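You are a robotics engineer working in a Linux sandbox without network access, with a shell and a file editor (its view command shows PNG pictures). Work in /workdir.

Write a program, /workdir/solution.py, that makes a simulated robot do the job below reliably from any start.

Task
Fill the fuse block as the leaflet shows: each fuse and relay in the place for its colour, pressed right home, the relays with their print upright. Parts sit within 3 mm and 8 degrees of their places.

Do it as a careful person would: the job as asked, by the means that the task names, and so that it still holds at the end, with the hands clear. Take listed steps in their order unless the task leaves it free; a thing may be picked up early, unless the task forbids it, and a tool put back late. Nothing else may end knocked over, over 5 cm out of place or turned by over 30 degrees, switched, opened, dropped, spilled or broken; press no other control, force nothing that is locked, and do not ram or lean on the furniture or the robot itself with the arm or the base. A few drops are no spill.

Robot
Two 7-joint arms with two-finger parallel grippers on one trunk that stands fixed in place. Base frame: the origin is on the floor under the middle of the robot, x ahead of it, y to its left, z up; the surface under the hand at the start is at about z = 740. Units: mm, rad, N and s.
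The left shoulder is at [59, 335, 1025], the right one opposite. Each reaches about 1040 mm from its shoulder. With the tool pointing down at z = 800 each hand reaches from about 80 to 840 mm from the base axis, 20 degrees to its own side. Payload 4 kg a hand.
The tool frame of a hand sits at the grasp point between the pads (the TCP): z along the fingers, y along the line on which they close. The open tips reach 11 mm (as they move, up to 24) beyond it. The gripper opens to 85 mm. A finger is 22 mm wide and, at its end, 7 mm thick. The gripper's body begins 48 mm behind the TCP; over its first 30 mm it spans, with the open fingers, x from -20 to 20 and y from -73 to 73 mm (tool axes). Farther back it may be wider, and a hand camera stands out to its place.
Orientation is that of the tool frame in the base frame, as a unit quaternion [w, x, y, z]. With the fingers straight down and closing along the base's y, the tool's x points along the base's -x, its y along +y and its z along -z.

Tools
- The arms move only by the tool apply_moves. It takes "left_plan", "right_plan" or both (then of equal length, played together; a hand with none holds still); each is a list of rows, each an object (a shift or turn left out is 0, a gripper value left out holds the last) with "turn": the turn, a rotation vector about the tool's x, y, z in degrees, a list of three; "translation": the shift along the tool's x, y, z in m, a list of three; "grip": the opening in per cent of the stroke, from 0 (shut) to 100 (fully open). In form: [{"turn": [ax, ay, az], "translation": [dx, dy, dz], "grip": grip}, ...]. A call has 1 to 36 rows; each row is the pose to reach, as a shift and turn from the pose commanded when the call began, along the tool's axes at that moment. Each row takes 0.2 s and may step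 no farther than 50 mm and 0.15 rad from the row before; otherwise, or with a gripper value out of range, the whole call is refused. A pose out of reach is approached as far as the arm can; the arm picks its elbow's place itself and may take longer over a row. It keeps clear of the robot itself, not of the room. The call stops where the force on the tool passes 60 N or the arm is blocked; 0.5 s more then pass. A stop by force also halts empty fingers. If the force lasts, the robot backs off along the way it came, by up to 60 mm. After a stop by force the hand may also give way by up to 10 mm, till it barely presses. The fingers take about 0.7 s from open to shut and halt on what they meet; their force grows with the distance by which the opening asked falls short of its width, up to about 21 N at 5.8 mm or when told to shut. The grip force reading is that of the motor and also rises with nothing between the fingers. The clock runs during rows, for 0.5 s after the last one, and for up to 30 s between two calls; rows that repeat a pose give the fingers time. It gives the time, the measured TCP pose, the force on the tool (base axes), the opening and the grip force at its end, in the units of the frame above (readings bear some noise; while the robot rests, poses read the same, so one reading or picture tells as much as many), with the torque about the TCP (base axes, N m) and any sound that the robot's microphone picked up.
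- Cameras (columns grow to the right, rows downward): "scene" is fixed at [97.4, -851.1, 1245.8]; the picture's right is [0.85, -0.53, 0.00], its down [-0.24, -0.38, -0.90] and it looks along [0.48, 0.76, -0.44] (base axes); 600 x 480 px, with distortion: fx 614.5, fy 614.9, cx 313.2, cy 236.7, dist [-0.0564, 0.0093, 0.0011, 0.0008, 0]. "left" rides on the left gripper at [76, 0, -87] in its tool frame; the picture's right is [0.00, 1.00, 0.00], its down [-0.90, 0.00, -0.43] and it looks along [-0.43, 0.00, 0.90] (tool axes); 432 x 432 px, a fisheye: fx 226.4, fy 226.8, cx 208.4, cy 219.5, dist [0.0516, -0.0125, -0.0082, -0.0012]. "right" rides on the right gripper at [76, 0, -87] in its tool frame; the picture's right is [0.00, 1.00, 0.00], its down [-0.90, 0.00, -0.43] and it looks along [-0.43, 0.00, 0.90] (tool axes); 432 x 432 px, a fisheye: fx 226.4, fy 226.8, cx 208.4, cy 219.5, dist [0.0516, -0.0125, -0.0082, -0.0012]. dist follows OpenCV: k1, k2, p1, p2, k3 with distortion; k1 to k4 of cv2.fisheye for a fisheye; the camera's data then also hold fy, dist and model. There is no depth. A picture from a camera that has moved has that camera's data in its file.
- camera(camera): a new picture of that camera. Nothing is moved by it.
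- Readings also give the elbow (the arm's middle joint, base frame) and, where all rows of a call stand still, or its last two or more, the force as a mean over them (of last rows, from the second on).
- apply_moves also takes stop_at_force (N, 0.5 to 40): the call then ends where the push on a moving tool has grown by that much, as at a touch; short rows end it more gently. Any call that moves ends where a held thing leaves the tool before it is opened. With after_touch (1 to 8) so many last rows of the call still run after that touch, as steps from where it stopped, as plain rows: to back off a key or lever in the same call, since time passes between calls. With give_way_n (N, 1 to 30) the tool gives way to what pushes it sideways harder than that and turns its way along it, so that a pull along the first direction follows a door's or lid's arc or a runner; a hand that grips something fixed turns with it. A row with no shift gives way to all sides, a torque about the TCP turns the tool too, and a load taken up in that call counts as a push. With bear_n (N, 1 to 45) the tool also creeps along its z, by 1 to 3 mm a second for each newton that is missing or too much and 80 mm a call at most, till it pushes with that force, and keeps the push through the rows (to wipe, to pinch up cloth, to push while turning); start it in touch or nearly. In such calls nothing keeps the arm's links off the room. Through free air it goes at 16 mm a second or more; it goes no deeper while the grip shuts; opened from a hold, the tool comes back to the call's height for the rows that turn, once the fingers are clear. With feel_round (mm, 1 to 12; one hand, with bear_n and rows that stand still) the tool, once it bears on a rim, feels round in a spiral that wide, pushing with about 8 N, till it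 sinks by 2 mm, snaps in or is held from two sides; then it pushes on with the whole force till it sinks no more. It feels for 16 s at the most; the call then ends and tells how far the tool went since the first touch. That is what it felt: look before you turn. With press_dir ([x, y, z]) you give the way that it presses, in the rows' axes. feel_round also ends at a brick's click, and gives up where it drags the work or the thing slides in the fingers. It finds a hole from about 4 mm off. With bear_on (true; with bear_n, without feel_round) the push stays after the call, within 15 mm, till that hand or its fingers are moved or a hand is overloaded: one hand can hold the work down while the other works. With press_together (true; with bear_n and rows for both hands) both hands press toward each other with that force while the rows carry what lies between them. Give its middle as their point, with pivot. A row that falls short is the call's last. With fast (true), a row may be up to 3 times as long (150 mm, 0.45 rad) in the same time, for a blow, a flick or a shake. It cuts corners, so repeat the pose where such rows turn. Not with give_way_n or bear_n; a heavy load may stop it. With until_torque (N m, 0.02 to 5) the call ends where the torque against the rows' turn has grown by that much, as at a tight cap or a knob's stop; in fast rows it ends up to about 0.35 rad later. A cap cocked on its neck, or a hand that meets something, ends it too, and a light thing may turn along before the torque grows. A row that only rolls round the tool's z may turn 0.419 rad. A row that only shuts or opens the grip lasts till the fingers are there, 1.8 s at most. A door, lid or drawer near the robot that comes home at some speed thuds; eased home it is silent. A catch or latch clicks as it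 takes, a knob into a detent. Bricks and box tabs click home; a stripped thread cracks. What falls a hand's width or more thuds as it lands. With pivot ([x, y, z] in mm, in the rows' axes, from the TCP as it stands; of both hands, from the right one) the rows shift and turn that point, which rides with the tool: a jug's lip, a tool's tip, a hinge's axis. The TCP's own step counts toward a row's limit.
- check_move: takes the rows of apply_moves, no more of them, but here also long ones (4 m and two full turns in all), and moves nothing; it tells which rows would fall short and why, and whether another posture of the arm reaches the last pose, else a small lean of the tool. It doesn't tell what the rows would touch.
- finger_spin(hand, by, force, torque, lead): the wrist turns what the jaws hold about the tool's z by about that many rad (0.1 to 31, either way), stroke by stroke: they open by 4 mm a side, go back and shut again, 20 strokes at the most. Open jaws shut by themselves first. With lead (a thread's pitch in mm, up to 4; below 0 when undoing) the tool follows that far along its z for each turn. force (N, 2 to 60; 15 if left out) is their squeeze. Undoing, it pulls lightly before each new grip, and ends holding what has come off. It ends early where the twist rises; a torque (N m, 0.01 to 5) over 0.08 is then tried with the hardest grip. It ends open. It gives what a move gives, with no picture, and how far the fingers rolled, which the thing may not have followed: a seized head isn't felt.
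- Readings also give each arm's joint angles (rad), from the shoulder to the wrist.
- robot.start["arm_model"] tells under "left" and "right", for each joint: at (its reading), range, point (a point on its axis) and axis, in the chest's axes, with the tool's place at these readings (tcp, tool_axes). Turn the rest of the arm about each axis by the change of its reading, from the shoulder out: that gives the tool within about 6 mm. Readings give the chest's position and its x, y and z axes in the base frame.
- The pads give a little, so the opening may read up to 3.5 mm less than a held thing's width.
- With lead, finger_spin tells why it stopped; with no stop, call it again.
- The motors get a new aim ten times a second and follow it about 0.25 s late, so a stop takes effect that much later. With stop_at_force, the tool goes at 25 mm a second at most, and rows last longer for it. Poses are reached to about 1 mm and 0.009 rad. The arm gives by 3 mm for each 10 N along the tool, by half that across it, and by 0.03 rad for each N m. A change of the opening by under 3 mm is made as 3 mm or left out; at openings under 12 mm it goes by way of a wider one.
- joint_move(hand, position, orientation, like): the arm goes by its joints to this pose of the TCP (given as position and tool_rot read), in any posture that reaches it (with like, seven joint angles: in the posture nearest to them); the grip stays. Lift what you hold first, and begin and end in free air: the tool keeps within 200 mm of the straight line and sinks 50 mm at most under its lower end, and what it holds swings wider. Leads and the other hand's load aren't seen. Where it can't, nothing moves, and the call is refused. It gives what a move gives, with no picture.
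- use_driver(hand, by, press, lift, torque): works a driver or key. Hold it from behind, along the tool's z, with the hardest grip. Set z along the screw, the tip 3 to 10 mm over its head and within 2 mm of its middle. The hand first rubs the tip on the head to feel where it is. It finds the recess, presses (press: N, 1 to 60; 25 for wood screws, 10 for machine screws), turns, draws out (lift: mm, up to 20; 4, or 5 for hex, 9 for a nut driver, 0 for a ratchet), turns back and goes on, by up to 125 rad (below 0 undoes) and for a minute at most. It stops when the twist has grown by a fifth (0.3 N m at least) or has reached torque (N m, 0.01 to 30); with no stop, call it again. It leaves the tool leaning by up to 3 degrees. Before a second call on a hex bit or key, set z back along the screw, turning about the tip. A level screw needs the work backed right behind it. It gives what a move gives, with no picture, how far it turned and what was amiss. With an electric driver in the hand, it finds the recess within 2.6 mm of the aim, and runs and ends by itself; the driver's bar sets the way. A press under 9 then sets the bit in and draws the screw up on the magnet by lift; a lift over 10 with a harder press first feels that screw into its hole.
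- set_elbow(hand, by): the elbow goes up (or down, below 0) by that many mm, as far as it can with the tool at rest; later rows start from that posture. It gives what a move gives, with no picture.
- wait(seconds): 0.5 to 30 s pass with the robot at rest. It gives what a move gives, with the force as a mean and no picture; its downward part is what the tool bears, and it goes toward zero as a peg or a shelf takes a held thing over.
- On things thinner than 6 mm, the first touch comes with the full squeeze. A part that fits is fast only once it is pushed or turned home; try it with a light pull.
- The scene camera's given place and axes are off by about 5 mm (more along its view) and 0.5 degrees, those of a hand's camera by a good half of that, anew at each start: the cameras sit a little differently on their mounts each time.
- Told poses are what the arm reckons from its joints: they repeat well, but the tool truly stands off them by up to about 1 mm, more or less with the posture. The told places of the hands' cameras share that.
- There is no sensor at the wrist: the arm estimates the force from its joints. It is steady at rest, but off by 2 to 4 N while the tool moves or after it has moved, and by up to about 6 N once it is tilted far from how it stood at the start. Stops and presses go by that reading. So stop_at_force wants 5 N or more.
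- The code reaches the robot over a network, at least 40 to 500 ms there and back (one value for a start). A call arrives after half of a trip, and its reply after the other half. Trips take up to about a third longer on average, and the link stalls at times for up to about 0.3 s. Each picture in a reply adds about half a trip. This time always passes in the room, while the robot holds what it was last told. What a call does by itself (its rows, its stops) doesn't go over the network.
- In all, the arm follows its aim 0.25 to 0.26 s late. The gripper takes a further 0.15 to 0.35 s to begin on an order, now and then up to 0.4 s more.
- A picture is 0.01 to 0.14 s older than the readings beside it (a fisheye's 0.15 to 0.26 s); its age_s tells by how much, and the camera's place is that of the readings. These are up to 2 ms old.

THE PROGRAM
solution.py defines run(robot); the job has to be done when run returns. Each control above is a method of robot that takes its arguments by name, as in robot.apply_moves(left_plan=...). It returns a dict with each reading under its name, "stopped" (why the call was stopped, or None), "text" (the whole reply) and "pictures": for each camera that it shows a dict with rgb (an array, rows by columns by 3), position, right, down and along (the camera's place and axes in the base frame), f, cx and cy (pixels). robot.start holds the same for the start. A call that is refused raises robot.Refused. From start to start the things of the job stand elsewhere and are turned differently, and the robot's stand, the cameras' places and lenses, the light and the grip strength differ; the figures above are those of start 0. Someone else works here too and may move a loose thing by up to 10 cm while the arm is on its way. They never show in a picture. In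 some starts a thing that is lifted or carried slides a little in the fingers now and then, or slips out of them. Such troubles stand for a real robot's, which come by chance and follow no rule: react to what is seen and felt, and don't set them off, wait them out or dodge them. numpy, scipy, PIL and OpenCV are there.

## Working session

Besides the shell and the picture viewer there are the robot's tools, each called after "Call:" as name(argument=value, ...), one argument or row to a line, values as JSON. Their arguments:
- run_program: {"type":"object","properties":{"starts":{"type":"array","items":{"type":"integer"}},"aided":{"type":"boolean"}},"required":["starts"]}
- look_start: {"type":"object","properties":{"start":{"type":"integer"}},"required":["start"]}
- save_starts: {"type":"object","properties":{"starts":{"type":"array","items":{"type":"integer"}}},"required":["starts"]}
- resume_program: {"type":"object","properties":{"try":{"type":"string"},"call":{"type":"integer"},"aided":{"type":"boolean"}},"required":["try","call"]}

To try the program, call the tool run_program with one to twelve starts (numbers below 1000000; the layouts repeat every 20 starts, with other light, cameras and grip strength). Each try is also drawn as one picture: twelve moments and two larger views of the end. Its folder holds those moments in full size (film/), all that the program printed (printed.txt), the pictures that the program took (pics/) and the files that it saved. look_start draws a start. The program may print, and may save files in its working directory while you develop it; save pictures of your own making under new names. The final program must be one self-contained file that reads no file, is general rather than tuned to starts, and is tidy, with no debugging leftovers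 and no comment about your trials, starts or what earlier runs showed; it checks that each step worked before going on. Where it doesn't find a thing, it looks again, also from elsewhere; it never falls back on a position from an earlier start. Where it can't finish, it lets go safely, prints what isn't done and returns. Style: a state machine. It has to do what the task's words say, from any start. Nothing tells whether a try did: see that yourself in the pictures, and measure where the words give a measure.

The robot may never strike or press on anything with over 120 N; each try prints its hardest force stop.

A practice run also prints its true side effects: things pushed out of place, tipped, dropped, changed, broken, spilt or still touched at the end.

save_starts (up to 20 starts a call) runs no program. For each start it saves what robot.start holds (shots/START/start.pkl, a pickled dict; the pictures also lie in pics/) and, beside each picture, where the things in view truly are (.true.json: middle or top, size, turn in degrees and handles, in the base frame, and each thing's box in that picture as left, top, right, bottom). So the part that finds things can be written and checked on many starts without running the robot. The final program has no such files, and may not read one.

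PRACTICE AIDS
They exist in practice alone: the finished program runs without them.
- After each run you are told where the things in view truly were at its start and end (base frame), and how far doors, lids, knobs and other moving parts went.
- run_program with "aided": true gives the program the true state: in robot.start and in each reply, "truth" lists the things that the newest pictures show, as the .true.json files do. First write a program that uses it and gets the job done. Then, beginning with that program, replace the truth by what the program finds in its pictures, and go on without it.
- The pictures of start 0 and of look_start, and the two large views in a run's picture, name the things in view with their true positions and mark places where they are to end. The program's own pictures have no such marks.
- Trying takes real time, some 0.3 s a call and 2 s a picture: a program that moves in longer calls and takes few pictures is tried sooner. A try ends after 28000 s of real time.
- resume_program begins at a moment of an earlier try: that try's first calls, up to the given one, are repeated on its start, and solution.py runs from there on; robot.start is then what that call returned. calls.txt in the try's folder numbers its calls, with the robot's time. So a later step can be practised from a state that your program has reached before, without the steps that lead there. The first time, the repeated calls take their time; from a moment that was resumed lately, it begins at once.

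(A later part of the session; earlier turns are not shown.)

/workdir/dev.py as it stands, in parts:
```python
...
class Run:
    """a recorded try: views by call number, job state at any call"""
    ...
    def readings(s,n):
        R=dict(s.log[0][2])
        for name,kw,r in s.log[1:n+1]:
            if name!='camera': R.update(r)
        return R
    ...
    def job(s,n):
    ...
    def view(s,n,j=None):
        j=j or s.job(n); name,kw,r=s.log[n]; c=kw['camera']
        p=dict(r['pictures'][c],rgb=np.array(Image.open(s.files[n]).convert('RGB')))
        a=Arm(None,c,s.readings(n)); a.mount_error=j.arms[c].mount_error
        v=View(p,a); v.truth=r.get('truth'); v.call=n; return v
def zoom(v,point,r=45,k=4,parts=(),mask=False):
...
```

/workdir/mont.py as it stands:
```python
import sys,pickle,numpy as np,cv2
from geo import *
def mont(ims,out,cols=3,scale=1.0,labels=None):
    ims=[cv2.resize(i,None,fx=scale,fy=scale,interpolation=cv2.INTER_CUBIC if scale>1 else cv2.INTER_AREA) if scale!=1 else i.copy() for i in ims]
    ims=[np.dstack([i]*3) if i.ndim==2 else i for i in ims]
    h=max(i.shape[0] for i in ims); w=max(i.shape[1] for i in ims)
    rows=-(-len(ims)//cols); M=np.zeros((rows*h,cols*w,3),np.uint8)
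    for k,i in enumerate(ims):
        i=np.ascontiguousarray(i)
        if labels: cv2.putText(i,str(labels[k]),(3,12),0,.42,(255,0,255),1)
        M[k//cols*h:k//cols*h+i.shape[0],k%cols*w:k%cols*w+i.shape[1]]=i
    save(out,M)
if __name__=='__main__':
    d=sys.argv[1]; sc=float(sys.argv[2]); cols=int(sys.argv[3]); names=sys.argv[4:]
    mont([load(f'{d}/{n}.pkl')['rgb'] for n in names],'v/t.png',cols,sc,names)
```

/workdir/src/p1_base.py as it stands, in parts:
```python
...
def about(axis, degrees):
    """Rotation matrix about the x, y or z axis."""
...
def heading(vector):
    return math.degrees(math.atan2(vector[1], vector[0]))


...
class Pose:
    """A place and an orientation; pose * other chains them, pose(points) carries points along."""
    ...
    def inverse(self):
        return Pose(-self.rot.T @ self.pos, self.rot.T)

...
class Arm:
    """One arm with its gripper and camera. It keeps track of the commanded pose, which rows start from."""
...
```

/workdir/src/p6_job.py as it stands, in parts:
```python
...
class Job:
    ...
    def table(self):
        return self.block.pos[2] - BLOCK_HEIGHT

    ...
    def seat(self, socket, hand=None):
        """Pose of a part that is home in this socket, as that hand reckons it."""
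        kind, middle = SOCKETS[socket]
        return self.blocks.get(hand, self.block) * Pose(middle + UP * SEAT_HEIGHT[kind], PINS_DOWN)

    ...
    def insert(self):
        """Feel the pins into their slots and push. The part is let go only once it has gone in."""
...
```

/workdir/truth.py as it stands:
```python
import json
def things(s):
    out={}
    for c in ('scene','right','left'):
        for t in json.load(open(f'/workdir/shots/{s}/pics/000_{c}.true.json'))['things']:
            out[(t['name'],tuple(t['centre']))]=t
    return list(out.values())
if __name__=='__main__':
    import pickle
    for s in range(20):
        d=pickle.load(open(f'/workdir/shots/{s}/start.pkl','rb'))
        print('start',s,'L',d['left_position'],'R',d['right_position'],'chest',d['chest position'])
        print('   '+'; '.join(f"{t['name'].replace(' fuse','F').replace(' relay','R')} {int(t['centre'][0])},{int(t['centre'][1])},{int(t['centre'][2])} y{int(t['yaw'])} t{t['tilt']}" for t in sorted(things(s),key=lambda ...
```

```bash
cd /workdir && cat > t22.py <<'E'
from dev import *
import sys
R=Run(sys.argv[1]); col=sys.argv[2]; a,b=map(int,sys.argv[3:5]); last=None
for n in range(a,min(b,len(R.log))):
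    T=[(t['centre'],t['yaw'],t['tilt']) for t in R.log[n][2].get('truth',[]) if col in t['name']]
    if T!=last: print(n,R.log[n][0][:5],T)
    last=T
E
python3 t22.py 014_start0 green 394 470 | head -20; grep -n -A14 '\[0.5, -0.5, -3.4' runs/014_start19/notes.txt | cut -c1-130;  grep -B6 '\[0.5, -0.5, -3.4' runs/014_start19/notes.txt | cut -c1-330
```

```text
394 apply [([500.0, -2.0, 778.0], 90.0, 0), ([387.0, -113.0, 848.0], -108.0, 94)]
395 apply [([500.0, -2.0, 778.0], 90.0, 0), ([388.0, -113.0, 848.0], -109.0, 94)]
397 camer [([500.0, -2.0, 778.0], 90.0, 0), ([388.0, -113.0, 848.0], -109.0, 93)]
398 apply [([500.0, -2.0, 778.0], 90.0, 0), ([216.0, -102.0, 500.0], -108.0, 79)]
399 apply [([500.0, -2.0, 778.0], 90.0, 0), ([186.0, 33.0, 63.0], 12.0, 180)]
401 apply []
402 apply [([500.0, -2.0, 778.0], 90.0, 0), ([186.0, 33.0, 63.0], 12.0, 180)]
404 apply []
406 apply [([500.0, -2.0, 778.0], 90.0, 0), ([186.0, 33.0, 63.0], 12.0, 180)]
412 apply []
413 camer [([500.0, -2.0, 778.0], 90.0, 0), ([186.0, 33.0, 63.0], 12.0, 180)]
419 camer [([500.0, -2.0, 778.0], 90.0, 0)]
217:   [186] apply l 3 bear_n t 385.4 p [558.7, 23.4, 810.8] F [-6.6, 10.4, 10.5] op 28.0 q [0.5, 0.9, -0.1, 1.25, 0.1, 1.02, 2.52
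218-   [187] apply l 1 t 387.1 p [558.6, 23.6, 810.7] F [0.1, 0.8, 0.3] op 36.8 q [0.5, 0.89, -0.1, 1.25, 0.1, 1.02, 2.52] 
219-   [188] apply l 4 t 388.6 p [561.7, 17.0, 862.8] F [0.6, 0.0, -0.5] op 36.8 q [0.5, 0.83, -0.12, 1.2, 0.1, 1.12, 2.52] 
220-   [189] apply l 2 t 389.6 p [556.8, 24.1, 877.4] F [0.6, 2.3, 0.8] op 36.8 q [0.48, 0.8, -0.13, 1.22, 0.1, 1.13, 2.52] 
221-press t389.6 n189 grey s12 at [387.9  79.5 764.7] pins [  0.  -0. -10.] sc 1.76
222-   [190] apply l 2 t 390.7 p [556.6, 24.1, 899.9] F [-0.1, 0.1, -1.0] op 36.8 q [0.48, 0.78, -0.13, 1.19, 0.1, 1.19, 2.53] 
223-   [191] joint l 0 t 400.4 p [557.7, 23.5, 900.4] F [0.3, 1.1, -2.3] op 36.8 q [0.55, 0.77, 0.01, 1.18, -0.01, 1.19, -0.54] 
224-   [192] apply l 3 t 401.7 p [557.4, 23.8, 848.0] F [1.1, 1.4, -0.1] op 0.0 q [0.55, 0.83, 0.01, 1.25, -0.01, 1.06, -0.55] 
225-   [193] apply l 7 stop_at_force t 403.9 p [557.5, 23.7, 828.0] F [0.6, 1.4, 0.1] op 0.0 q [0.55, 0.85, 0.01, 1.27, -0.01, 1.0
226-   [194] apply l 3 bear_n t 405.2 p [557.7, 24.6, 823.8] F [-5.8, 6.0, 20.1] op 0.0 q [0.55, 0.86, 0.01, 1.27, -0.01, 1.01, -0
227-   [195] apply l 4 t 406.6 p [557.5, 23.5, 870.6] F [0.2, 0.3, -0.5] op 0.0 q [0.56, 0.8, 0.01, 1.23, -0.01, 1.12, -0.55] 
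228-   [196] apply l 2 t 407.7 p [557.5, 23.4, 887.6] F [1.8, 1.8, -0.9] op 0.0 q [0.56, 0.78, 0.01, 1.2, -0.01, 1.16, -0.55] 
229-pressed 0.599999999999909
230-verify t407.7 n196 grey s12 at [387.9  79.5 764.7] pins [  0.  -0. -10.] sc 1.76
231-   [197] camera left
   [180] apply l 3 t 358.3 p [388.7, 98.5, 900.4] F [1.9, -1.4, -1.2] op 28.0 q [-0.25, 1.11, -0.02, 2.15, -1.33, 1.52, 1.68] 
   [181] REFUSED joint_move it found no way there; nothing moved
   [182] apply l 28 t 364.9 p [557.1, 23.4, 900.9] F [0.3, 1.2, -1.7] op 28.0 q [0.51, 0.78, -0.09, 1.18, 0.06, 1.2, 2.55] 
   [183] apply l 3 t 366.2 p [557.2, 24.3, 848.8] F [0.2, 0.0, -0.9] op 28.0 q [0.5, 0.83, -0.09, 1.25, 0.08, 1.07, 2.54] 
   [184] camera left
   [185] apply l 3 t 367.7 p [557.2, 24.0, 822.4] F [0.9, 1.4, 0.3] op 28.0 q [0.51, 0.86, -0.07, 1.27, 0.06, 1.01, 2.55] 
   [186] apply l 3 bear_n t 385.4 p [558.7, 23.4, 810.8] F [-6.6, 10.4, 10.5] op 28.0 q [0.5, 0.9, -0.1, 1.25, 0.1, 1.02, 2.52]  the left tool went since the first touch=[0.5, -0.5, -3.4]
```

```bash
cd /workdir && sed -n '/^approach t7[01]/,/^recover/p' runs/014_start0/notes.txt | sed 's/apply //' | cut -c1-170 | tail -26; python3 t22.py 014_start0 green 380 396; python3 - <<'E'
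import sys; sys.path.insert(0,'/workdir')
from dev import *
R=Run('014_start0'); ims=[];lab=[]
for n in [n for n in range(378,398) if R.log[n][0]=='camera']:
    j=R.job(n); v=R.view(n,j)
    pose=j.holder.pose*j.held if j.holder else j.part.pose
    ims.append(zoom(v,pose.pos,48,4,[(j.part.model,pose)])); lab.append(n)
mont(ims,'v/t.png',4,1,lab)
E
```

```text
   [379] l 11 bear_n t 717.6 p [548.3, 62.5, 772.0] F [-1.7, -2.5, 9.7] op 0.0 q [0.49, 0.88, -0.01, 1.43, 0.01, 0.83, -0.48] 
   [380] l 4 t 719.0 p [548.2, 64.7, 822.0] F [-1.3, 0.8, 0.2] op 0.0 q [0.49, 0.8, -0.01, 1.41, 0.01, 0.93, -0.47] 
   [381] l 2 t 720.0 p [548.5, 62.9, 831.7] F [-1.6, 0.7, -0.1] op 0.0 q [0.5, 0.79, -0.01, 1.39, 0.01, 0.96, -0.48] 
choose t720.0 n381 
approach t720.0 n381 green s10 at [547.7  64.1 744.5] pins [ 0. 10. -1.] sc 2.53 pass left cost 1.4 op 41.0 h 88
   [382] l 3 t 721.3 p [548.6, 63.2, 901.2] F [-0.4, 0.4, -0.3] op 0.0 q [0.5, 0.7, -0.01, 1.31, 0.01, 1.13, -0.48] 
   [383] joint l 0 t 726.7 p [546.2, 15.4, 899.8] F [0.5, -0.6, 0.3] op 0.0 q [0.59, 0.76, 0.04, 1.21, -0.03, 1.18, -2.09] 
   [384] l 3 t 727.9 p [545.9, 15.3, 822.8] F [-0.2, 0.1, 0.4] op 41.1 q [0.59, 0.84, 0.02, 1.3, -0.02, 0.99, -2.1] 
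   [385] camera left
   [386] l 3 t 729.4 p [547.4, 70.2, 815.7] F [-0.6, 0.0, 1.3] op 41.1 q [0.5, 0.8, 0.02, 1.43, -0.02, 0.91, -2.01] 
   [387] camera left
pick t729.4 n387 green s10 at [550.4  50.4 747.8] pins [ 0. 10. -1.] sc 2.58 pass left cost 2.1 op 41.0 h 88
   [388] l 3 t 732.2 p [561.4, 63.6, 812.7] F [-0.6, 0.6, 2.1] op 41.1 q [0.37, 0.91, -0.07, 1.23, -0.12, 1.11, -1.88] 
   [389] l 12 stop_at_force t 735.2 p [553.6, 58.5, 768.6] F [-1.5, 0.9, 1.1] op 41.1 q [0.38, 0.96, -0.07, 1.28, -0.13, 1.01, -1.87] 
   [390] l 1 t 736.6 p [553.7, 58.5, 768.8] F [-1.4, 0.8, 1.2] op 29.1 q [0.38, 0.96, -0.07, 1.28, -0.13, 1.01, -1.87] 
   [391] l 4 t 738.0 p [561.4, 63.1, 813.3] F [0.3, -0.2, 0.8] op 29.1 q [0.37, 0.91, -0.06, 1.23, -0.13, 1.11, -1.87] 
hand_over t738.0 n391 green s10 at [550.4  50.4 747.8] pins [ 0. 10. -1.] sc 2.58 held [-5.9  0.  21.7] [57.  0. -0.]
   [392] joint r 0 t 741.5 p [388.2, -309.3, 900.4] F [3.9, 2.5, 0.3] op 17.7 q [-0.73, 1.12, -0.01, 1.83, -0.85, 1.69, 1.42] 
   [393] r 3 t 742.7 p [387.5, -309.1, 850.0] F [4.4, 2.7, 0.5] op 21.6 q [-0.73, 1.24, -0.01, 1.78, -0.84, 1.64, 1.47] 
   [394] l 10 t 745.3 p [386.9, -114.0, 872.7] F [1.2, 0.4, -0.1] op 29.1 q [0.95, 0.73, 0.04, 1.37, -0.03, 1.05, -2.48] 
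   [395] r 4 t 746.7 p [387.9, -194.0, 849.8] F [3.0, 2.5, 1.4] op 21.6 q [-0.58, 1.24, -0.11, 1.98, -1.03, 1.44, 1.59] 
   [396] camera right
   [397] camera left
   [398] r 2 t 748.1 p [387.5, -179.9, 849.7] F [3.9, 2.7, 0.7] op 21.6 q [-0.56, 1.25, -0.13, 2.0, -1.06, 1.41, 1.61] stopped in row 1 (left hand): the held thing left t
TROUBLE the part has slipped out of the fingers
recover t748.1 n398 green s10 at [550.4  50.4 747.8] pins [ 0. 10. -1.] sc 2.58 held [-5.9  0.  21.7] [57.  0. -0.]
380 apply [([500.0, -2.0, 778.0], 90.0, 0), ([552.0, 56.0, 746.0], 13.0, 87)]
390 apply [([500.0, -2.0, 778.0], 90.0, 0), ([550.0, 57.0, 746.0], 11.0, 87)]
391 apply [([500.0, -2.0, 778.0], 90.0, 0), ([558.0, 62.0, 791.0], 11.0, 87)]
392 joint [([500.0, -2.0, 778.0], 90.0, 0), ([558.0, 61.0, 791.0], 11.0, 87)]
394 apply [([500.0, -2.0, 778.0], 90.0, 0), ([387.0, -113.0, 848.0], -108.0, 94)]
395 apply [([500.0, -2.0, 778.0], 90.0, 0), ([388.0, -113.0, 848.0], -109.0, 94)]
```

View /workdir/v/t.png

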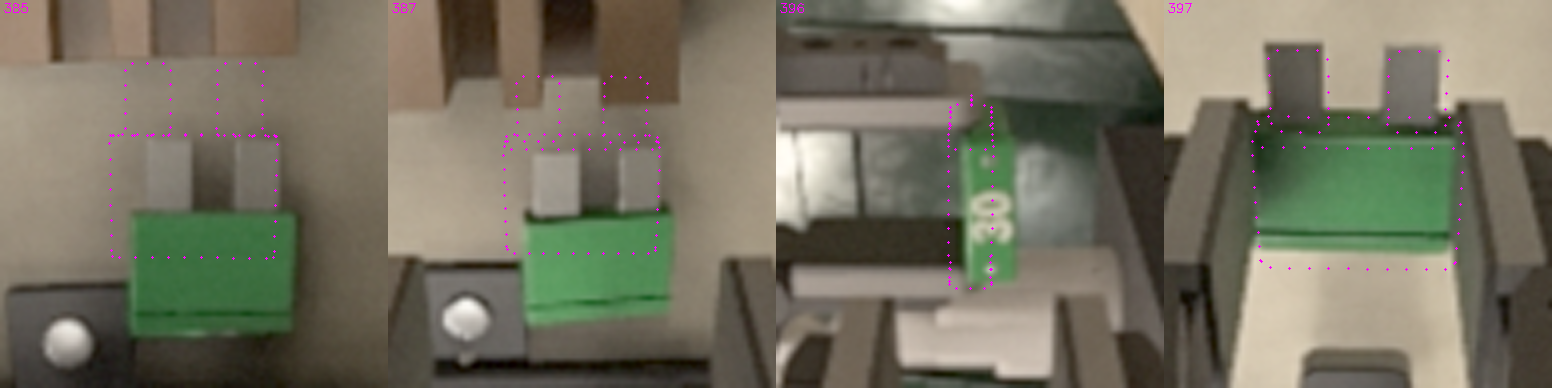

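```bash
cd /workdir
cat > t23.py <<'E'
from dev import *
for f in sorted(glob.glob(f'/workdir/runs/{sys.argv[1]}_*')):
    R=Run(f); print(f[-7:],end=' '); first=True
    for name,n,snap in R.states:
        if name!='insert': continue
        m=next((m for m in range(n+1,min(n+16,len(R.log))) if 'feel_round' in R.log[m][1]),None)
        if m is None or 'snap' not in R.log[m][2].get('heard',''): continue
        j=R.job(n+1); a=j.arms[j.holder.hand]; h=a.hand
        if first:
            print({k:(v.pos,round(heading(v.rot[:,0]),2)) for k,v in j.blocks.items()},{k:v.mount_error for k,v in j.arms.items()}); first=False
        if j.part.kind=='fuse' and j.held.rot[0,0]<0: j.held=j.held*Pose(rot=about('z',180))
        home=j.seat(j.socket,h)*j.held.inverse(); end=Arm(None,h,R.readings(m)).pose
        tr=[t for t in R.log[m][2]['truth'] if j.part.colour in t['name']]; tr=min(tr,key=lambda t:np.linalg.norm(j.seat(j.socket).pos-t['centre'])) if tr else None
        print('   ',h[0],j.socket,'hd %4.0f'%heading(home.rot[:,0]),'off',end.pos-home.pos,'held',j.held.pos,'tool-true',tr and (end.pos-tr['centre']),'t %.1f'%(R.log[m][2]['time']-R.log[m-1][2]['time']))
E
python3 t23.py 014 | sed 's/array//g' | cut -c1-250
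```

```text
_start0 {'right': (([ 529.37, -120.6 ,  774.25]), 0.36), 'left': (([ 527.63, -119.31,  774.25]), -0.02)} {'left': ([ 2.04,  2.67,  3.63,  0.24,  0.35, -0.37]), 'right': ([ 0.81, -2.94,  3.92, -0.44,  0.16, -0.02])}
    r 6 hd    0 off [-1.44  1.08  5.34] held [ 0.29  0.   18.62] tool-true [-0.7  0.3 28.8] t 4.9
    r 12 hd    0 off [-0.94  0.62  1.5 ] held [-0.01  0.   18.45] tool-true [-0.2  0.2 24.8] t 3.4
    r 13 hd    0 off [-1.46  0.72  1.62] held [ 0.07  0.   18.93] tool-true [-0.5  0.3 25.4] t 5.0
    l 5 hd  180 off [ 0.95 -0.6   0.45] held [ 0.37  0.   19.1 ] tool-true [-0.1  0.1 25.4] t 4.0
    l 2 hd   -0 off [ 0.19 -0.8   2.47] held [ 0.28  0.   19.39] tool-true [-1.4 -0.1 28.3] t 3.4
    r 8 hd    0 off [0.32 0.62 0.41] held [ 0.4   0.   19.94] tool-true [-0.3  0.2 26.8] t 3.7
    l 0 hd   -0 off [ 0.21 -1.1   1.9 ] held [ 0.02  0.   19.25] tool-true [-1.1 -0.4 27.6] t 3.7
start19 {'right': (([530.16,  80.67, 774.35]), -0.09), 'left': (([528.65,  79.62, 774.35]), 0.02)} {'left': ([-0.63,  0.94,  0.69, -0.1 , -0.02, -0.21]), 'right': ([-1.68,  3.98, -3.48,  0.04,  0.21,  0.17])}
    r 6 hd   -0 off [-0.18 -0.42 -0.37] held [-0.09  0.   18.62] tool-true [ 0.9  0.3 23.2] t 3.9
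    r 5 hd   -0 off [-0.11 -0.42  1.42] held [ 0.1   0.   18.43] tool-true [ 0.9  0.3 24.8] t 3.9
    l 13 hd -180 off [ 0.26  0.57 -0.68] held [-0.37  0.   19.14] tool-true [-0.5  0.2 23.4] t 4.5
    l 8 hd    0 off [ 0.24  0.17 -0.57] held [-0.22 -0.   19.82] tool-true [ 0.1 -0.2 25.8] t 3.7
    r 2 hd   -0 off [-1.01 -0.42  0.8 ] held [ 0.33  0.   19.15] tool-true [-0.1  0.3 26.5] t 4.7
    r 0 hd   -0 off [-1.42 -0.42  0.67] held [-0.18  0.   19.58] tool-true [ 0.1  0.3 26.8] t 4.8
    r 10 hd   -0 off [-0.97 -0.12 -0.14] held [ 0.18  0.   19.69] tool-true [ 0.1  0.5 26.1] t 3.6
_start2 {'right': (([528.94, -18.62, 773.95]), -0.1), 'left': (([529.1 , -21.2 , 773.95]), -0.06)} {'left': ([-1.72,  0.9 , -4.85, -0.01,  0.01,  0.18]), 'right': ([ 2.07,  2.52, -5.32,  0.05, -0.12,  0.11])}
    r 6 hd   90 off [ 0.35 -1.63  0.48] held [ 0.02  0.   18.88] tool-true [ 0.1 -0.2 24.9] t 5.2
    l 12 hd  180 off [-1.2   1.23  2.13] held [ 0.21  0.   18.12] tool-true [-1.   0.  24.8] t 5.5
    r 5 hd  180 off [ 0.89 -1.13  0.5 ] held [-0.37  0.   19.15] tool-true [ 0.4  0.3 24.2] t 4.8
    l 13 hd  180 off [-0.61  0.43  4.47] held [ 0.27  0.   18.99] tool-true [-0.3 -0.8 28. ] t 5.2
    r 2 hd   -0 off [-0.39 -1.23 -0.05] held [ 0.05  0.   19.41] tool-true [-0.3  0.2 25.5] t 4.6
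    r 8 hd   -0 off [-1.01 -1.33  0.74] held [-0.12  0.   19.91] tool-true [-0.8  0.  26.8] t 4.6
    l 0 hd   -0 off [0.69 1.17 1.82] held [ 0.26  0.   19.63] tool-true [ 0.7  0.  26.6] t 6.6
    r 10 hd   -0 off [ 0.15 -0.63  0.64] held [ 0.32  0.   19.01] tool-true [-0.2  0.7 25.8] t 3.5
    l 3 hd   -0 off [0.45 1.07 0.57] held [ 0.28 -0.   19.28] tool-true [ 0.3 -0.1 26. ] t 7.8
_start3 {'right': (([529.65, -67.54, 774.85]), 0.25), 'left': (([529.36, -70.8 , 774.85]), -0.1)} {'left': ([ 0.59,  1.47, -2.81,  0.08,  0.31,  0.07]), 'right': ([-0.34, -0.33, -2.99, -0.03,  0.44, -0.08])}
    l 6 hd  180 off [-0.01  0.25  2.78] held [-0.33  0.   14.68] tool-true [-0.3 -0.5 22.9] t 4.0
    l 12 hd  180 off [-0.28  0.05  2.5 ] held [-0.2   0.   16.06] tool-true [-0.3 -0.8 24. ] t 4.0
    r 13 hd    0 off [-3.4  -1.18  2.25] held [ 0.03  0.   18.4 ] tool-true [-2.3  1.4 26.1] t 7.8
    l 5 hd  180 off [-1.16  0.45  0.86] held [ 0.   0.  18.6] tool-true [-0.9 -0.3 24.9] t 4.1
    r 2 hd    0 off [-3.28 -1.63  0.79] held [-0.06  0.   19.97] tool-true [-2.9  0.7 26.8] t 8.3
    r 8 hd    0 off [-3.15 -2.68  0.11] held [ 0.29  0.   19.15] tool-true [-3.2 -0.1 25.3] t 8.4
    l 0 hd   -0 off [-0.23  0.35 -0.39] held [ 0.29  0.   19.64] tool-true [ 0.  -0.4 26.3] t 3.6
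    r 10 hd    0 off [-2.69 -2.48 -0.9 ] held [-0.37  0.   19.65] tool-true [-1.8  0.1 25.8] t 9.1
    r 3 hd    0 off [-2.41 -1.23 -1.01] held [ 0.    0.   19.36] tool-true [-1.9  1.1 25.4] t 5.2
_start4 {'right': (([ 580.56, -119.78,  774.35]), 0.02), 'left': (([ 578.82, -120.35,  774.35]), 0.09)} {'left': ([ 0.92,  3.27, -0.73, -0.16, -0.22, -0.18]), 'right': ([-0.69,  0.06,  1.89,  0.05,  0.07, -0.4 ])}
    r 6 hd    0 off [-1.47  1.    1.17] held [-0.09  0.   18.39] tool-true [ 0.2  0.2 24.5] t 9.8
    r 12 hd    0 off [-1.45  0.07  2.06] held [ 0.23  0.   18.99] tool-true [-0.1  0.3 26. ] t 5.6
    r 5 hd    0 off [-1.56 -0.5   1.5 ] held [-0.03  0.   18.55] tool-true [ 0.  -0.3 25. ] t 7.7
    r 13 hd    0 off [-1.36 -0.83  0.97] held [-0.12  0.   18.89] tool-true [ 0.4 -0.6 24.8] t 7.8
    l 2 hd    0 off [ 0.35 -0.1  -0.91] held [-0.14  0.   19.26] tool-true [ 0.2 -0.5 24.9] t 3.5
    r 8 hd    0 off [-1.35  0.17  2.42] held [ 0.42  0.   19.24] tool-true [-0.3  0.4 28.2] t 3.5
    r 0 hd    0 off [-1.2   0.1  -1.11] held [-0.04  0.   19.66] tool-true [ 0.3  0.3 25.1] t 3.7
    r 10 hd    0 off [-1.41  0.37 -0.01] held [ 0.09  0.   19.67] tool-true [ 0.1  0.6 26.2] t 4.0
_start6 {'right': (([479.89, -18.88, 774.45]), -0.09), 'left': (([478.71, -20.11, 774.45]), -0.02)} {'left': ([ 1.18, -0.55,  3.93, -0.28,  0.16, -0.21]), 'right': ([2.94, 0.23, 1.46, 0.04, 0.01, 0.08])}
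    r 6 hd   -0 off [-1.25 -0.77 -1.25] held [-0.02  0.   18.8 ] tool-true [-0.5  0.4 22.6] t 5.5
    l 12 hd  180 off [-0.74  0.32 -0.9 ] held [ 0.15  0.   18.96] tool-true [-0.9  0.2 23.1] t 4.4
    l 5 hd  180 off [-0.44  0.2   0.28] held [ 0.26  0.   18.87] tool-true [-0.5  0.1 24.2] t 4.2
    l 13 hd  180 off [-0.8   0.42 -0.56] held [ 0.46  0.   18.91] tool-true [-0.7  0.3 23.4] t 4.4
    l 2 hd   -0 off [ 2.3  -0.1   6.11] held [ 0.12  0.   19.85] tool-true [ 1.9 -0.2 32.6] t 8.7
    r 8 hd   -0 off [-0.85 -0.58  0.67] held [ 0.7   0.   19.29] tool-true [-0.5  0.5 26.6] t 3.7
    r 0 hd   -0 off [-0.1  -0.57  0.08] held [ 0.9   0.   19.17] tool-true [ 0.1  0.6 25.9] t 3.5
_start7 {'right': (([577.47,  31.68, 774.25]), 0.14), 'left': (([579.48,  30.07, 774.25]), -0.12)} {'left': ([ 1.42, -2.01, -2.2 ,  0.03, -0.01,  0.27]), 'right': ([ 1.  , -0.9 , -1.86, -0.22,  0.09, -0.28])}
    l 6 hd  180 off [ 1.27 -0.44  2.2 ] held [-5.07  0.   19.06] tool-true [-3.2 -0.3 26.2] t 3.2
    l 12 hd  180 off [ 1.25 -0.21  2.06] held [-1.24  0.   14.48] tool-true [ 0.6 -0.2 21.4] t 4.0
    l 5 hd  180 off [ 0.37 -0.13  0.53] held [-0.23  0.   18.82] tool-true [ 0.5  0.  24.2] t 4.0
    l 13 hd  180 off [0.28 0.09 0.53] held [ 0.07  0.   18.92] tool-true [ 0.6  0.1 24.3] t 4.1
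    l 8 hd   -0 off [-0.83 -0.21  1.36] held [-0.37 -0.   19.69] tool-true [ 0.2 -0.2 27.5] t 3.6
    r 2 hd    0 off [0.92 0.09 0.51] held [ 0.25  0.   19.45] tool-true [-1.   1.7 26.4] t 3.6
    r 0 hd    0 off [ 0.72 -0.11  1.4 ] held [ 0.23  0.   19.46] tool-true [-1.3  1.5 27.3] t 3.5
    r 10 hd    0 off [ 0.85 -0.85  0.1 ] held [-0.24  0.   19.76] tool-true [-0.5  0.9 26.3] t 4.6
_start8 {'right': (([ 577.61, -118.84,  773.85]), -0.02), 'left': (([ 579.39, -120.49,  773.85]), -0.01)} {'left': ([-0.69, -0.19,  1.85,  0.03,  0.15, -0.04]), 'right': ([-1.69,  2.58, -8.02, -0.  ,  0.34,  0.24])}
    r 6 hd   -0 off [ 1.61 -0.67 -0.04] held [ 0.23  0.   18.79] tool-true [ 0.   0.5 23.2] t 4.4
    r 12 hd   -0 off [ 1.08 -0.05  0.88] held [-0.    0.   18.47] tool-true [-0.3  1.1 23.8] t 4.0
    r 5 hd   -0 off [-0.15 -0.57  0.69] held [-0.14  0.   18.17] tool-true [-1.4  0.6 23.3] t 3.7
    r 13 hd   -0 off [ 0.96 -0.15 -0.21] held [-0.19  0.   19.26] tool-true [-0.2  1.  23.5] t 4.1
    r 2 hd   -0 off [ 0.95 -0.37 -0.44] held [ 0.05  0.   19.89] tool-true [-0.5  0.8 25.5] t 3.6
    l 8 hd   -0 off [-0.72 -0.21  0.36] held [ 0.32 -0.   19.3 ] tool-true [-0.6 -0.7 25.7] t 3.5
    l 0 hd   -0 off [0.87 0.08 0.89] held [ 0.03  0.   19.37] tool-true [ 1.3 -0.4 26.3] t 3.5
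    r 10 hd   -0 off [ 0.68 -0.95  1.4 ] held [ 0.25  0.   19.65] tool-true [-0.9  0.2 27.1] t 4.6
    r 3 hd   -0 off [ 0.96 -0.17  1.01] held [ 0.28  0.   19.65] tool-true [-0.7  1.  26.7] t 3.6
```

```bash
cd /workdir && cat build.sh && wc -l src/*.py rec.py dev.py && cat src/p1_base.py
```

```text
#!/bin/bash
# usage: [RF=1] [RESUME="'012_start9',129"] [EXP=x2.py] build.sh [sim time limit]   (dev build with recorder);  build.sh final
cd /workdir
if [ "$1" = final ]; then cat src/p*.py > solution.py; else cat src/p*.py rec.py $EXP | sed "s/^LIMIT = .*/LIMIT = ${1:-4000}/; s/^RESUME = .*/RESUME = ${RESUME:-None}/; s/^RELAYS_FIRST = .*/RELAYS_FIRST = ${RF:-0}/" > solution.py; fi
python3 -m py_compile solution.py && wc -l solution.py; python3 -m pyflakes solution.py 2>/dev/null | head
  420 src/p1_base.py
  133 src/p2_block.py
  405 src/p3_vision.py
   72 src/p4_leaflet.py
  149 src/p5_plan.py
  457 src/p6_job.py
  119 rec.py
   94 dev.py
 1849 total
"""Fill a fuse block as its leaflet shows, with two arms and their hand cameras.

Lengths are in mm, forces in N, angles in degrees (joint angles in rad).
"""
import functools
import itertools
import math
from typing import NamedTuple

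import cv2
import numpy as np
from scipy import ndimage
from scipy.optimize import least_squares, linear_sum_assignment, minimize
from scipy.spatial.transform import Rotation

HANDS = ("left", "right")
OTHER = {"left": "right", "right": "left"}
SIDE = {"left": 1, "right": -1}
UP = np.array([0.0, 0.0, 1.0])
NOMINAL_TABLE = 740.0


class Trouble(Exception):
    """A step did not work out as planned."""


class Refusal(Trouble):
    """The robot refused a call, and nothing moved."""


# ------------------------------------------------------------------ geometry

def about(axis, degrees):
    """Rotation matrix about the x, y or z axis."""
    c, s = math.cos(math.radians(degrees)), math.sin(math.radians(degrees))
    i, j = {"x": (1, 2), "y": (2, 0), "z": (0, 1)}[axis]
    rot = np.eye(3)
    rot[i, i], rot[i, j], rot[j, i], rot[j, j] = c, -s, s, c
    return rot


def from_rotvec(vector):
    return cv2.Rodrigues(np.asarray(vector, float))[0]


def to_rotvec(rot):
    return Rotation.from_matrix(rot).as_rotvec()


def turned_onto(vector, goal):
    """The least rotation that turns a vector into the goal's direction."""
    return Rotation.align_vectors(goal, vector)[0].as_matrix()


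def heading(vector):
    return math.degrees(math.atan2(vector[1], vector[0]))


def wrap(degrees, period=360.0):
    return (degrees + period / 2) % period - period / 2


def level(degrees):
    """Level unit vector with this heading."""
    return about("z", degrees)[:, 0]


def downward(camera_heading):
    """Tool orientation with the fingers down and the camera standing out toward this heading."""
    return about("z", camera_heading) @ np.diag([1.0, -1.0, -1.0])


class Pose:
    """A place and an orientation; pose * other chains them, pose(points) carries points along."""

    def __init__(self, pos=(0, 0, 0), rot=None):
        self.pos = np.array(pos, float)
        self.rot = np.eye(3) if rot is None else np.array(rot, float)

    def __call__(self, points):
        return np.asarray(points, float) @ self.rot.T + self.pos

    def __mul__(self, other):
        return Pose(self(other.pos), self.rot @ other.rot)

    def inverse(self):
        return Pose(-self.rot.T @ self.pos, self.rot.T)

    def local(self, points):
        return (np.asarray(points, float) - self.pos) @ self.rot

    def shifted(self, shift):
        return Pose(self.pos + shift, self.rot)

    def at_height(self, z):
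        return Pose([self.pos[0], self.pos[1], z], self.rot)

    def nudged(self, step):
        """Moved along and turned about its own axes by six numbers (mm, degrees)."""
        return self * Pose(step[:3], from_rotvec(np.radians(step[3:])))


def turn_between(pose, other):
    return math.degrees(np.linalg.norm(to_rotvec(pose.rot.T @ other.rot)))


def corners(box):
    """The eight corners of a box given as ((x0, x1), (y0, y1), (z0, z1))."""
    return np.array(list(itertools.product(*box)), float)


# ------------------------------------------------------------------ gripper

STROKE = 85.0


def tip_reach(opening):
    """How far the fingertips reach beyond the TCP at this opening."""
    return math.sqrt(57.2 ** 2 - (opening / 2 - 5.3) ** 2) - 33.3


def finger_boxes(opening):
    """Pads, their backs and the links of both fingers, in the tool frame."""
    half, tip = opening / 2, tip_reach(opening)
    one = [((-11, 11), (half, half + 7.5), (tip - 38, tip)),
           ((-8, 8), (half, half + 14), (tip - 38, tip - 5)),
           ((-19, 19), (half - 1, half + 18), (tip - 50, tip - 38)),
           ((-14, 14), (half, half + 34), (tip - 56, tip - 38))]
    return one + [(x, (-y[1], -y[0]), z) for x, y, z in one]


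# ------------------------------------------------------------------ pictures

class View:
    """A hand camera's picture, with the tool's pose and the camera's place on the tool."""

    def __init__(self, picture, arm):
        self.rgb = np.ascontiguousarray(picture["rgb"])
        self.focal = np.array([picture["f"], picture.get("fy", picture["f"])], float)
        self.centre = np.array([picture["cx"], picture["cy"]], float)
        self.dist = np.array(picture["dist"], float)
        axes = np.array([picture["right"], picture["down"], picture["along"]], float).T
        self.told = Pose(picture["position"], Rotation.from_matrix(axes).as_matrix())
        self.hand, self.tool, self.opening = arm.hand, arm.pose, arm.opening
        self.correct(arm.mount_error)

    def correct(self, mount_error):
        """Take the camera's mounting error into account and mark what the gripper hides."""
        self.camera = self.told.nudged(mount_error)
        v, u = np.indices(self.rgb.shape[:2])
        self.clear = (np.hypot(u - self.centre[0], v - self.centre[1]) < 1.11 * self.focal[0]).astype(np.uint8)
        half, tip = self.opening / 2, tip_reach(self.opening)
        body = [((-20, 20), (-40, 40), (-75, -47))]
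        for side in (-1, 1):
            body += [((-20, 20), sorted((side * near, side * far)), (-75, tip - depth))
                     for near, far, depth in ((half - 3, half + 40, 50), (min(half, 25) - 3, 75, 62))]
        self.cover(self.tool, finger_boxes(self.opening) + body)

    def cover(self, pose, boxes):
        """Mark what these boxes hide."""
        hidden = np.zeros_like(self.clear)
        for box in boxes:
            points = corners(box)
            points = np.vstack([(a + b) / 2 for a in points for b in points])
            cv2.fillConvexPoly(hidden, cv2.convexHull(np.round(self.project(pose(points))).astype(np.int32)), 1)
        self.clear[cv2.dilate(hidden, np.ones((5, 5), np.uint8)) > 0] = 0

    def project(self, points, camera=None):
        """Pixel places of points given in the base frame."""
        local = (camera or self.camera).local(points)
        radius = np.hypot(local[..., 0], local[..., 1]) + 1e-9
        angle = np.minimum(np.arctan2(radius, local[..., 2]), 1.6)
        scale = angle * np.polyval([*self.dist[::-1], 1.0], angle ** 2) / radius
        return local[..., :2] * scale[..., None] * self.focal + self.centre

    def rays(self, pixels):
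        """Unit directions, in the base frame, in which these pixels look."""
        flat = (np.asarray(pixels, float) - self.centre) / self.focal
        bent = np.hypot(flat[..., 0], flat[..., 1]) + 1e-9
        angle = bent.copy()
        for _ in range(6):
            angle = bent / np.polyval([*self.dist[::-1], 1.0], angle ** 2)
        local = np.concatenate([flat * (np.sin(angle) / bent)[..., None], np.cos(angle)[..., None]], -1)
        return local @ self.camera.rot.T

    def on_height(self, pixels, z):
        """Where these pixels' rays meet the level plane at height z."""
        rays = self.rays(pixels)
        return self.camera.pos + rays * ((z - self.camera.pos[2]) / np.minimum(rays[..., 2:], -1e-3))

    def sample(self, points, image=None):
        """The image's values at a grid of points, and whether the gripper leaves each in sight."""
        places = self.project(points).astype(np.float32)
        image = self.rgb if image is None else image
        values = cv2.remap(image, places, None, cv2.INTER_LINEAR)
        return values, cv2.remap(self.clear, places, None, cv2.INTER_NEAREST) > 0


def plane_grid(pose, x_range, y_range, step):
    """Points of a pose's xy plane; rows run along its x, columns along its y."""
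    x = np.arange(x_range[0], x_range[1] + step / 2, step)
    y = np.arange(y_range[0], y_range[1] + step / 2, step)
    return pose.pos + x[:, None, None] * pose.rot[:, 0] + y[None, :, None] * pose.rot[:, 1]


# ------------------------------------------------------------------ arms

EASY_STRETCH = 700.0
FULL_STRETCH = 724.0
CARRYING_HEIGHT = 120.0
TURNING_HEIGHT = 160.0
FARTHEST_ACROSS = 190.0


class Chain:
    """An arm's kinematics, used to choose postures with the elbow up and in line with the hand."""

    def __init__(self, model, chest):
        self.at = np.array(model["at"])
        self.limit = np.array(model["range"])
        self.points = chest(model["point"])
        self.axes = np.array(model["axis"]) @ chest.rot.T
        self.tool = chest * Pose(model["tcp"], Rotation.from_matrix(np.array(model["tool_axes"]).T).as_matrix())
        self.shoulder = self.points[1]
        self.wrist_length = np.linalg.norm(self.tool.pos - self.points[5])

    def forward(self, angles):
        """The tool's pose at these joint angles, and its Jacobian (mm and rad for each rad)."""
        carry, points, axes = Pose(), [], []
        for point, axis, turn in zip(self.points, self.axes, angles - self.at):
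            points.append(carry(point))
            axes.append(carry.rot @ axis)
            rot = from_rotvec(axis * turn)
            carry = carry * Pose(point - rot @ point, rot)
        tool = carry * self.tool
        return tool, np.vstack([np.cross(axes, tool.pos - np.array(points)).T, np.array(axes).T])

    def stretch(self, pose):
        """Distance from the shoulder to the wrist with the tool at this pose."""
        return np.linalg.norm(pose.pos - pose.rot[:, 2] * self.wrist_length - self.shoulder)

    def within_reach(self, pose, stretch=EASY_STRETCH):
        """This pose, drawn level toward the shoulder as far as is needed to reach it."""
        toward = level(heading(self.shoulder - pose.pos))
        return next((pose.shifted(toward * way) for way in range(0, 400, 5)
                     if self.stretch(pose.shifted(toward * way)) < stretch), pose)

    def posture(self, pose, now):
        """Joint angles that reach the pose, clear of the joints' ends and near to now; None if none do."""
        wrist = pose.pos - pose.rot[:, 2] * self.wrist_length - self.shoulder
        swing = math.atan2(wrist[1], wrist[0]) * np.sign(self.axes[0][2])
        margin = np.array([0.3, 0.3, 0.3, 0.1, 0.3, 0.2, 0.3])
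        low, high = self.limit[:, 0] + margin, self.limit[:, 1] - margin
        weight = np.array([1, 1, 1, 300, 300, 300.0])
        best, best_cost = None, math.inf
        for forearm, roll in itertools.product((0.0, -1.3, 1.3), (-2.0, 0.0, 2.0)):
            angles = np.array([swing, 0.7, 0.0, 1.5, forearm, 1.0, roll])
            for _ in range(25):
                tool, jacobian = self.forward(angles)
                miss = np.r_[pose.pos - tool.pos, to_rotvec(pose.rot @ tool.rot.T)] * weight
                excess = np.clip(angles, low, high) - angles
                rows = np.vstack([jacobian * weight[:, None], np.diag(60.0 * (excess != 0)),
                                  5 * np.eye(7)[2], 2 * np.eye(7)])
                step = np.linalg.lstsq(rows, np.r_[miss, 60 * excess, -5 * angles[2], np.zeros(7)], rcond=None)[0]
                angles = angles + step / max(1.0, np.abs(step).max() / 0.6)
                if np.abs(step).max() < 0.003:
                    break
            if np.linalg.norm(miss) < 4 and np.abs(excess).max() < 0.1 and angles[5] > 0:
                cost = 4 * abs(angles[2]) + abs(angles[4]) + 0.15 * np.abs(angles - now).sum()
                if cost < best_cost:
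                    best, best_cost = angles, cost
            if best_cost < 1.2:
                break
        return best


class Arm:
    """One arm with its gripper and camera. It keeps track of the commanded pose, which rows start from."""

    def __init__(self, robot, hand, readings):
        self.robot, self.hand, self.readings = robot, hand, readings
        chest = Pose(readings["chest position"], np.array(readings["chest axes"]).T)
        self.chain = Chain(readings["arm_model"][hand], chest)
        self.mount_error = np.zeros(6)
        self.table, self.front, self.middle = NOMINAL_TABLE, math.inf, 0.0
        self.aim = self.pose

    @property
    def pose(self):
        w, x, y, z = self.readings[self.hand + "_tool_rot"]
        return Pose(self.readings[self.hand + "_position"], Rotation.from_quat([x, y, z, w]).as_matrix())

    @property
    def opening(self):
        return self.readings[self.hand + "_opening"]

    @property
    def angles(self):
        return np.array(self.readings[self.hand + "_joint angles"])

    def reaches(self, pose):
        """Whether the pose is in reach, and not so far across that the other arm would be in the way."""
        return self.chain.stretch(pose) < FULL_STRETCH and (self.middle - pose.pos[1]) * SIDE[self.hand] < FARTHEST_ACROSS

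    def _call(self, control, goal, **arguments):
        """Use a control of the robot that is to bring the tool to the goal, and return its reply."""
        try:
            reply = control(**arguments)
        except self.robot.Refused as refusal:
            raise Refusal(f"a move of the {self.hand} arm was refused: {refusal}") from refusal
        self.readings.update(reply)
        stopped = reply["stopped"] or ""
        if not stopped:
            self.aim = goal
        elif "measured" in stopped or turn_between(self.pose, goal) > 2:
            self.aim = self.pose
        else:
            self.aim = Pose(self.pose.pos, goal.rot)
        if "left the tool" in stopped:
            raise Trouble("the part has slipped out of the fingers")
        return reply

    def _play(self, poses, opening=None, **options):
        """Send these poses as one call's rows and return the reply."""
        rows = []
        for pose in poses:
            step = self.aim.inverse() * pose
            rows.append({"translation": (step.pos / 1000).tolist(), "turn": np.degrees(to_rotvec(step.rot)).tolist()})
            if opening is not None:
                rows[-1]["grip"] = float(np.clip(100 * opening / STROKE, 0, 100))
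        return self._call(self.robot.apply_moves, poses[-1], **{self.hand + "_plan": rows}, **options)

    @staticmethod
    def _line(start, goal, step):
        turn = to_rotvec(start.rot.T @ goal.rot)
        count = math.ceil(max(np.linalg.norm(goal.pos - start.pos) / step, np.linalg.norm(turn) / 0.12) - 0.01)
        return [Pose(start.pos + (goal.pos - start.pos) * k / count, start.rot @ from_rotvec(turn * k / count))
                for k in range(1, count + 1)]

    def move(self, *goals, opening=None, step=40.0):
        """Go through free air, straight from goal to goal, and come to rest."""
        for _ in range(2):
            poses = [pose for start, goal in zip((self.aim, *goals), goals) for pose in self._line(start, goal, step)]
            poses.append(goals[-1])
            for first in range(0, len(poses), 36):
                reply = self._play(poses[first:first + 36], opening)
                if reply["stopped"]:
                    raise Trouble(f"the {self.hand} arm was stopped: {reply['stopped']}")
            miss = np.linalg.norm(self.pose.pos - goals[-1].pos)
            if miss > 2:
                self.aim = self.pose
            if miss < 4:
                return
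            goals = goals[-1:]
        raise Trouble(f"the {self.hand} arm fell short of its goal")

    def rise(self, by):
        self.move(self.aim.shifted(UP * by), step=25)

    def touch(self, goal, force=8.0):
        """Go straight toward the goal till the force has grown by so much; tell whether it did."""
        poses = self._line(self.aim, goal, 4.0)
        return any(self._play(poses[first:first + 36], stop_at_force=force)["stopped"]
                   for first in range(0, len(poses), 36))

    def bear(self, force, toward=None, **options):
        """Push along the fingers with this force, standing still or sliding slowly toward a pose; return the reply."""
        poses = self._line(self.aim, toward, 3.0) if toward else []
        return self._play(poses + 3 * [toward or self.aim], bear_n=force, **options)

    def grip(self, opening):
        """Drive the fingers to this opening and return the one that they reach."""
        self._play([self.aim], opening)
        return self.opening

    def posture(self, goal):
        like = self.chain.posture(goal, self.angles)
        if like is None:
            raise Trouble(f"the {self.hand} arm has no posture for {np.round(goal.pos)}")
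        return like

    def go(self, goal, opening=None):
        """Go to a pose by way of the free air over the things on the table and in front of the leaflet.

        A shift is made in straight lines; a turn or a change of posture is made by the joints.
        """
        turning = (turn_between(self.aim, goal) > 20
                   or np.abs(self.posture(goal) - self.angles)[[2, 4, 6]].max() > 1.3)
        height = self.table + (TURNING_HEIGHT if turning else CARRYING_HEIGHT)

        def way_out(pose):
            raised = pose.at_height(max(pose.pos[2], height))
            drawn_back = raised.shifted([min(0, self.front - pose.pos[0]), 0, 0])
            return [self.chain.within_reach(raised, FULL_STRETCH), self.chain.within_reach(drawn_back, FULL_STRETCH)]

        leaving, coming = way_out(self.aim), way_out(goal)[::-1]
        if turning:
            if np.linalg.norm(leaving[-1].pos - self.aim.pos) > 8:
                self.move(*leaving)
            self.travel(coming[0])
            leaving = []
        elif np.linalg.norm(goal.pos - self.aim.pos) < 20:
            leaving = coming = []
        if np.linalg.norm(self.aim.pos - goal.pos) > 0.5 or (opening is not None and abs(opening - self.opening) > 3):
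            self.move(*leaving, *coming, goal, opening=opening)

    def travel(self, goal):
        """Go by the joints to a pose in free air, into the posture that keeps the elbow in line; failing that, straight."""
        x, y, z, w = Rotation.from_matrix(goal.rot).as_quat().tolist()
        try:
            reply = self._call(self.robot.joint_move, goal, hand=self.hand, position=goal.pos.tolist(),
                               orientation=[w, x, y, z], like=self.posture(goal).tolist())
        except Refusal:
            self.move(goal)
            return
        if reply["stopped"]:
            raise Trouble(f"the {self.hand} arm was stopped: {reply['stopped']}")

    def look(self):
        return View(self.robot.camera(camera=self.hand)["pictures"][self.hand], self)
```

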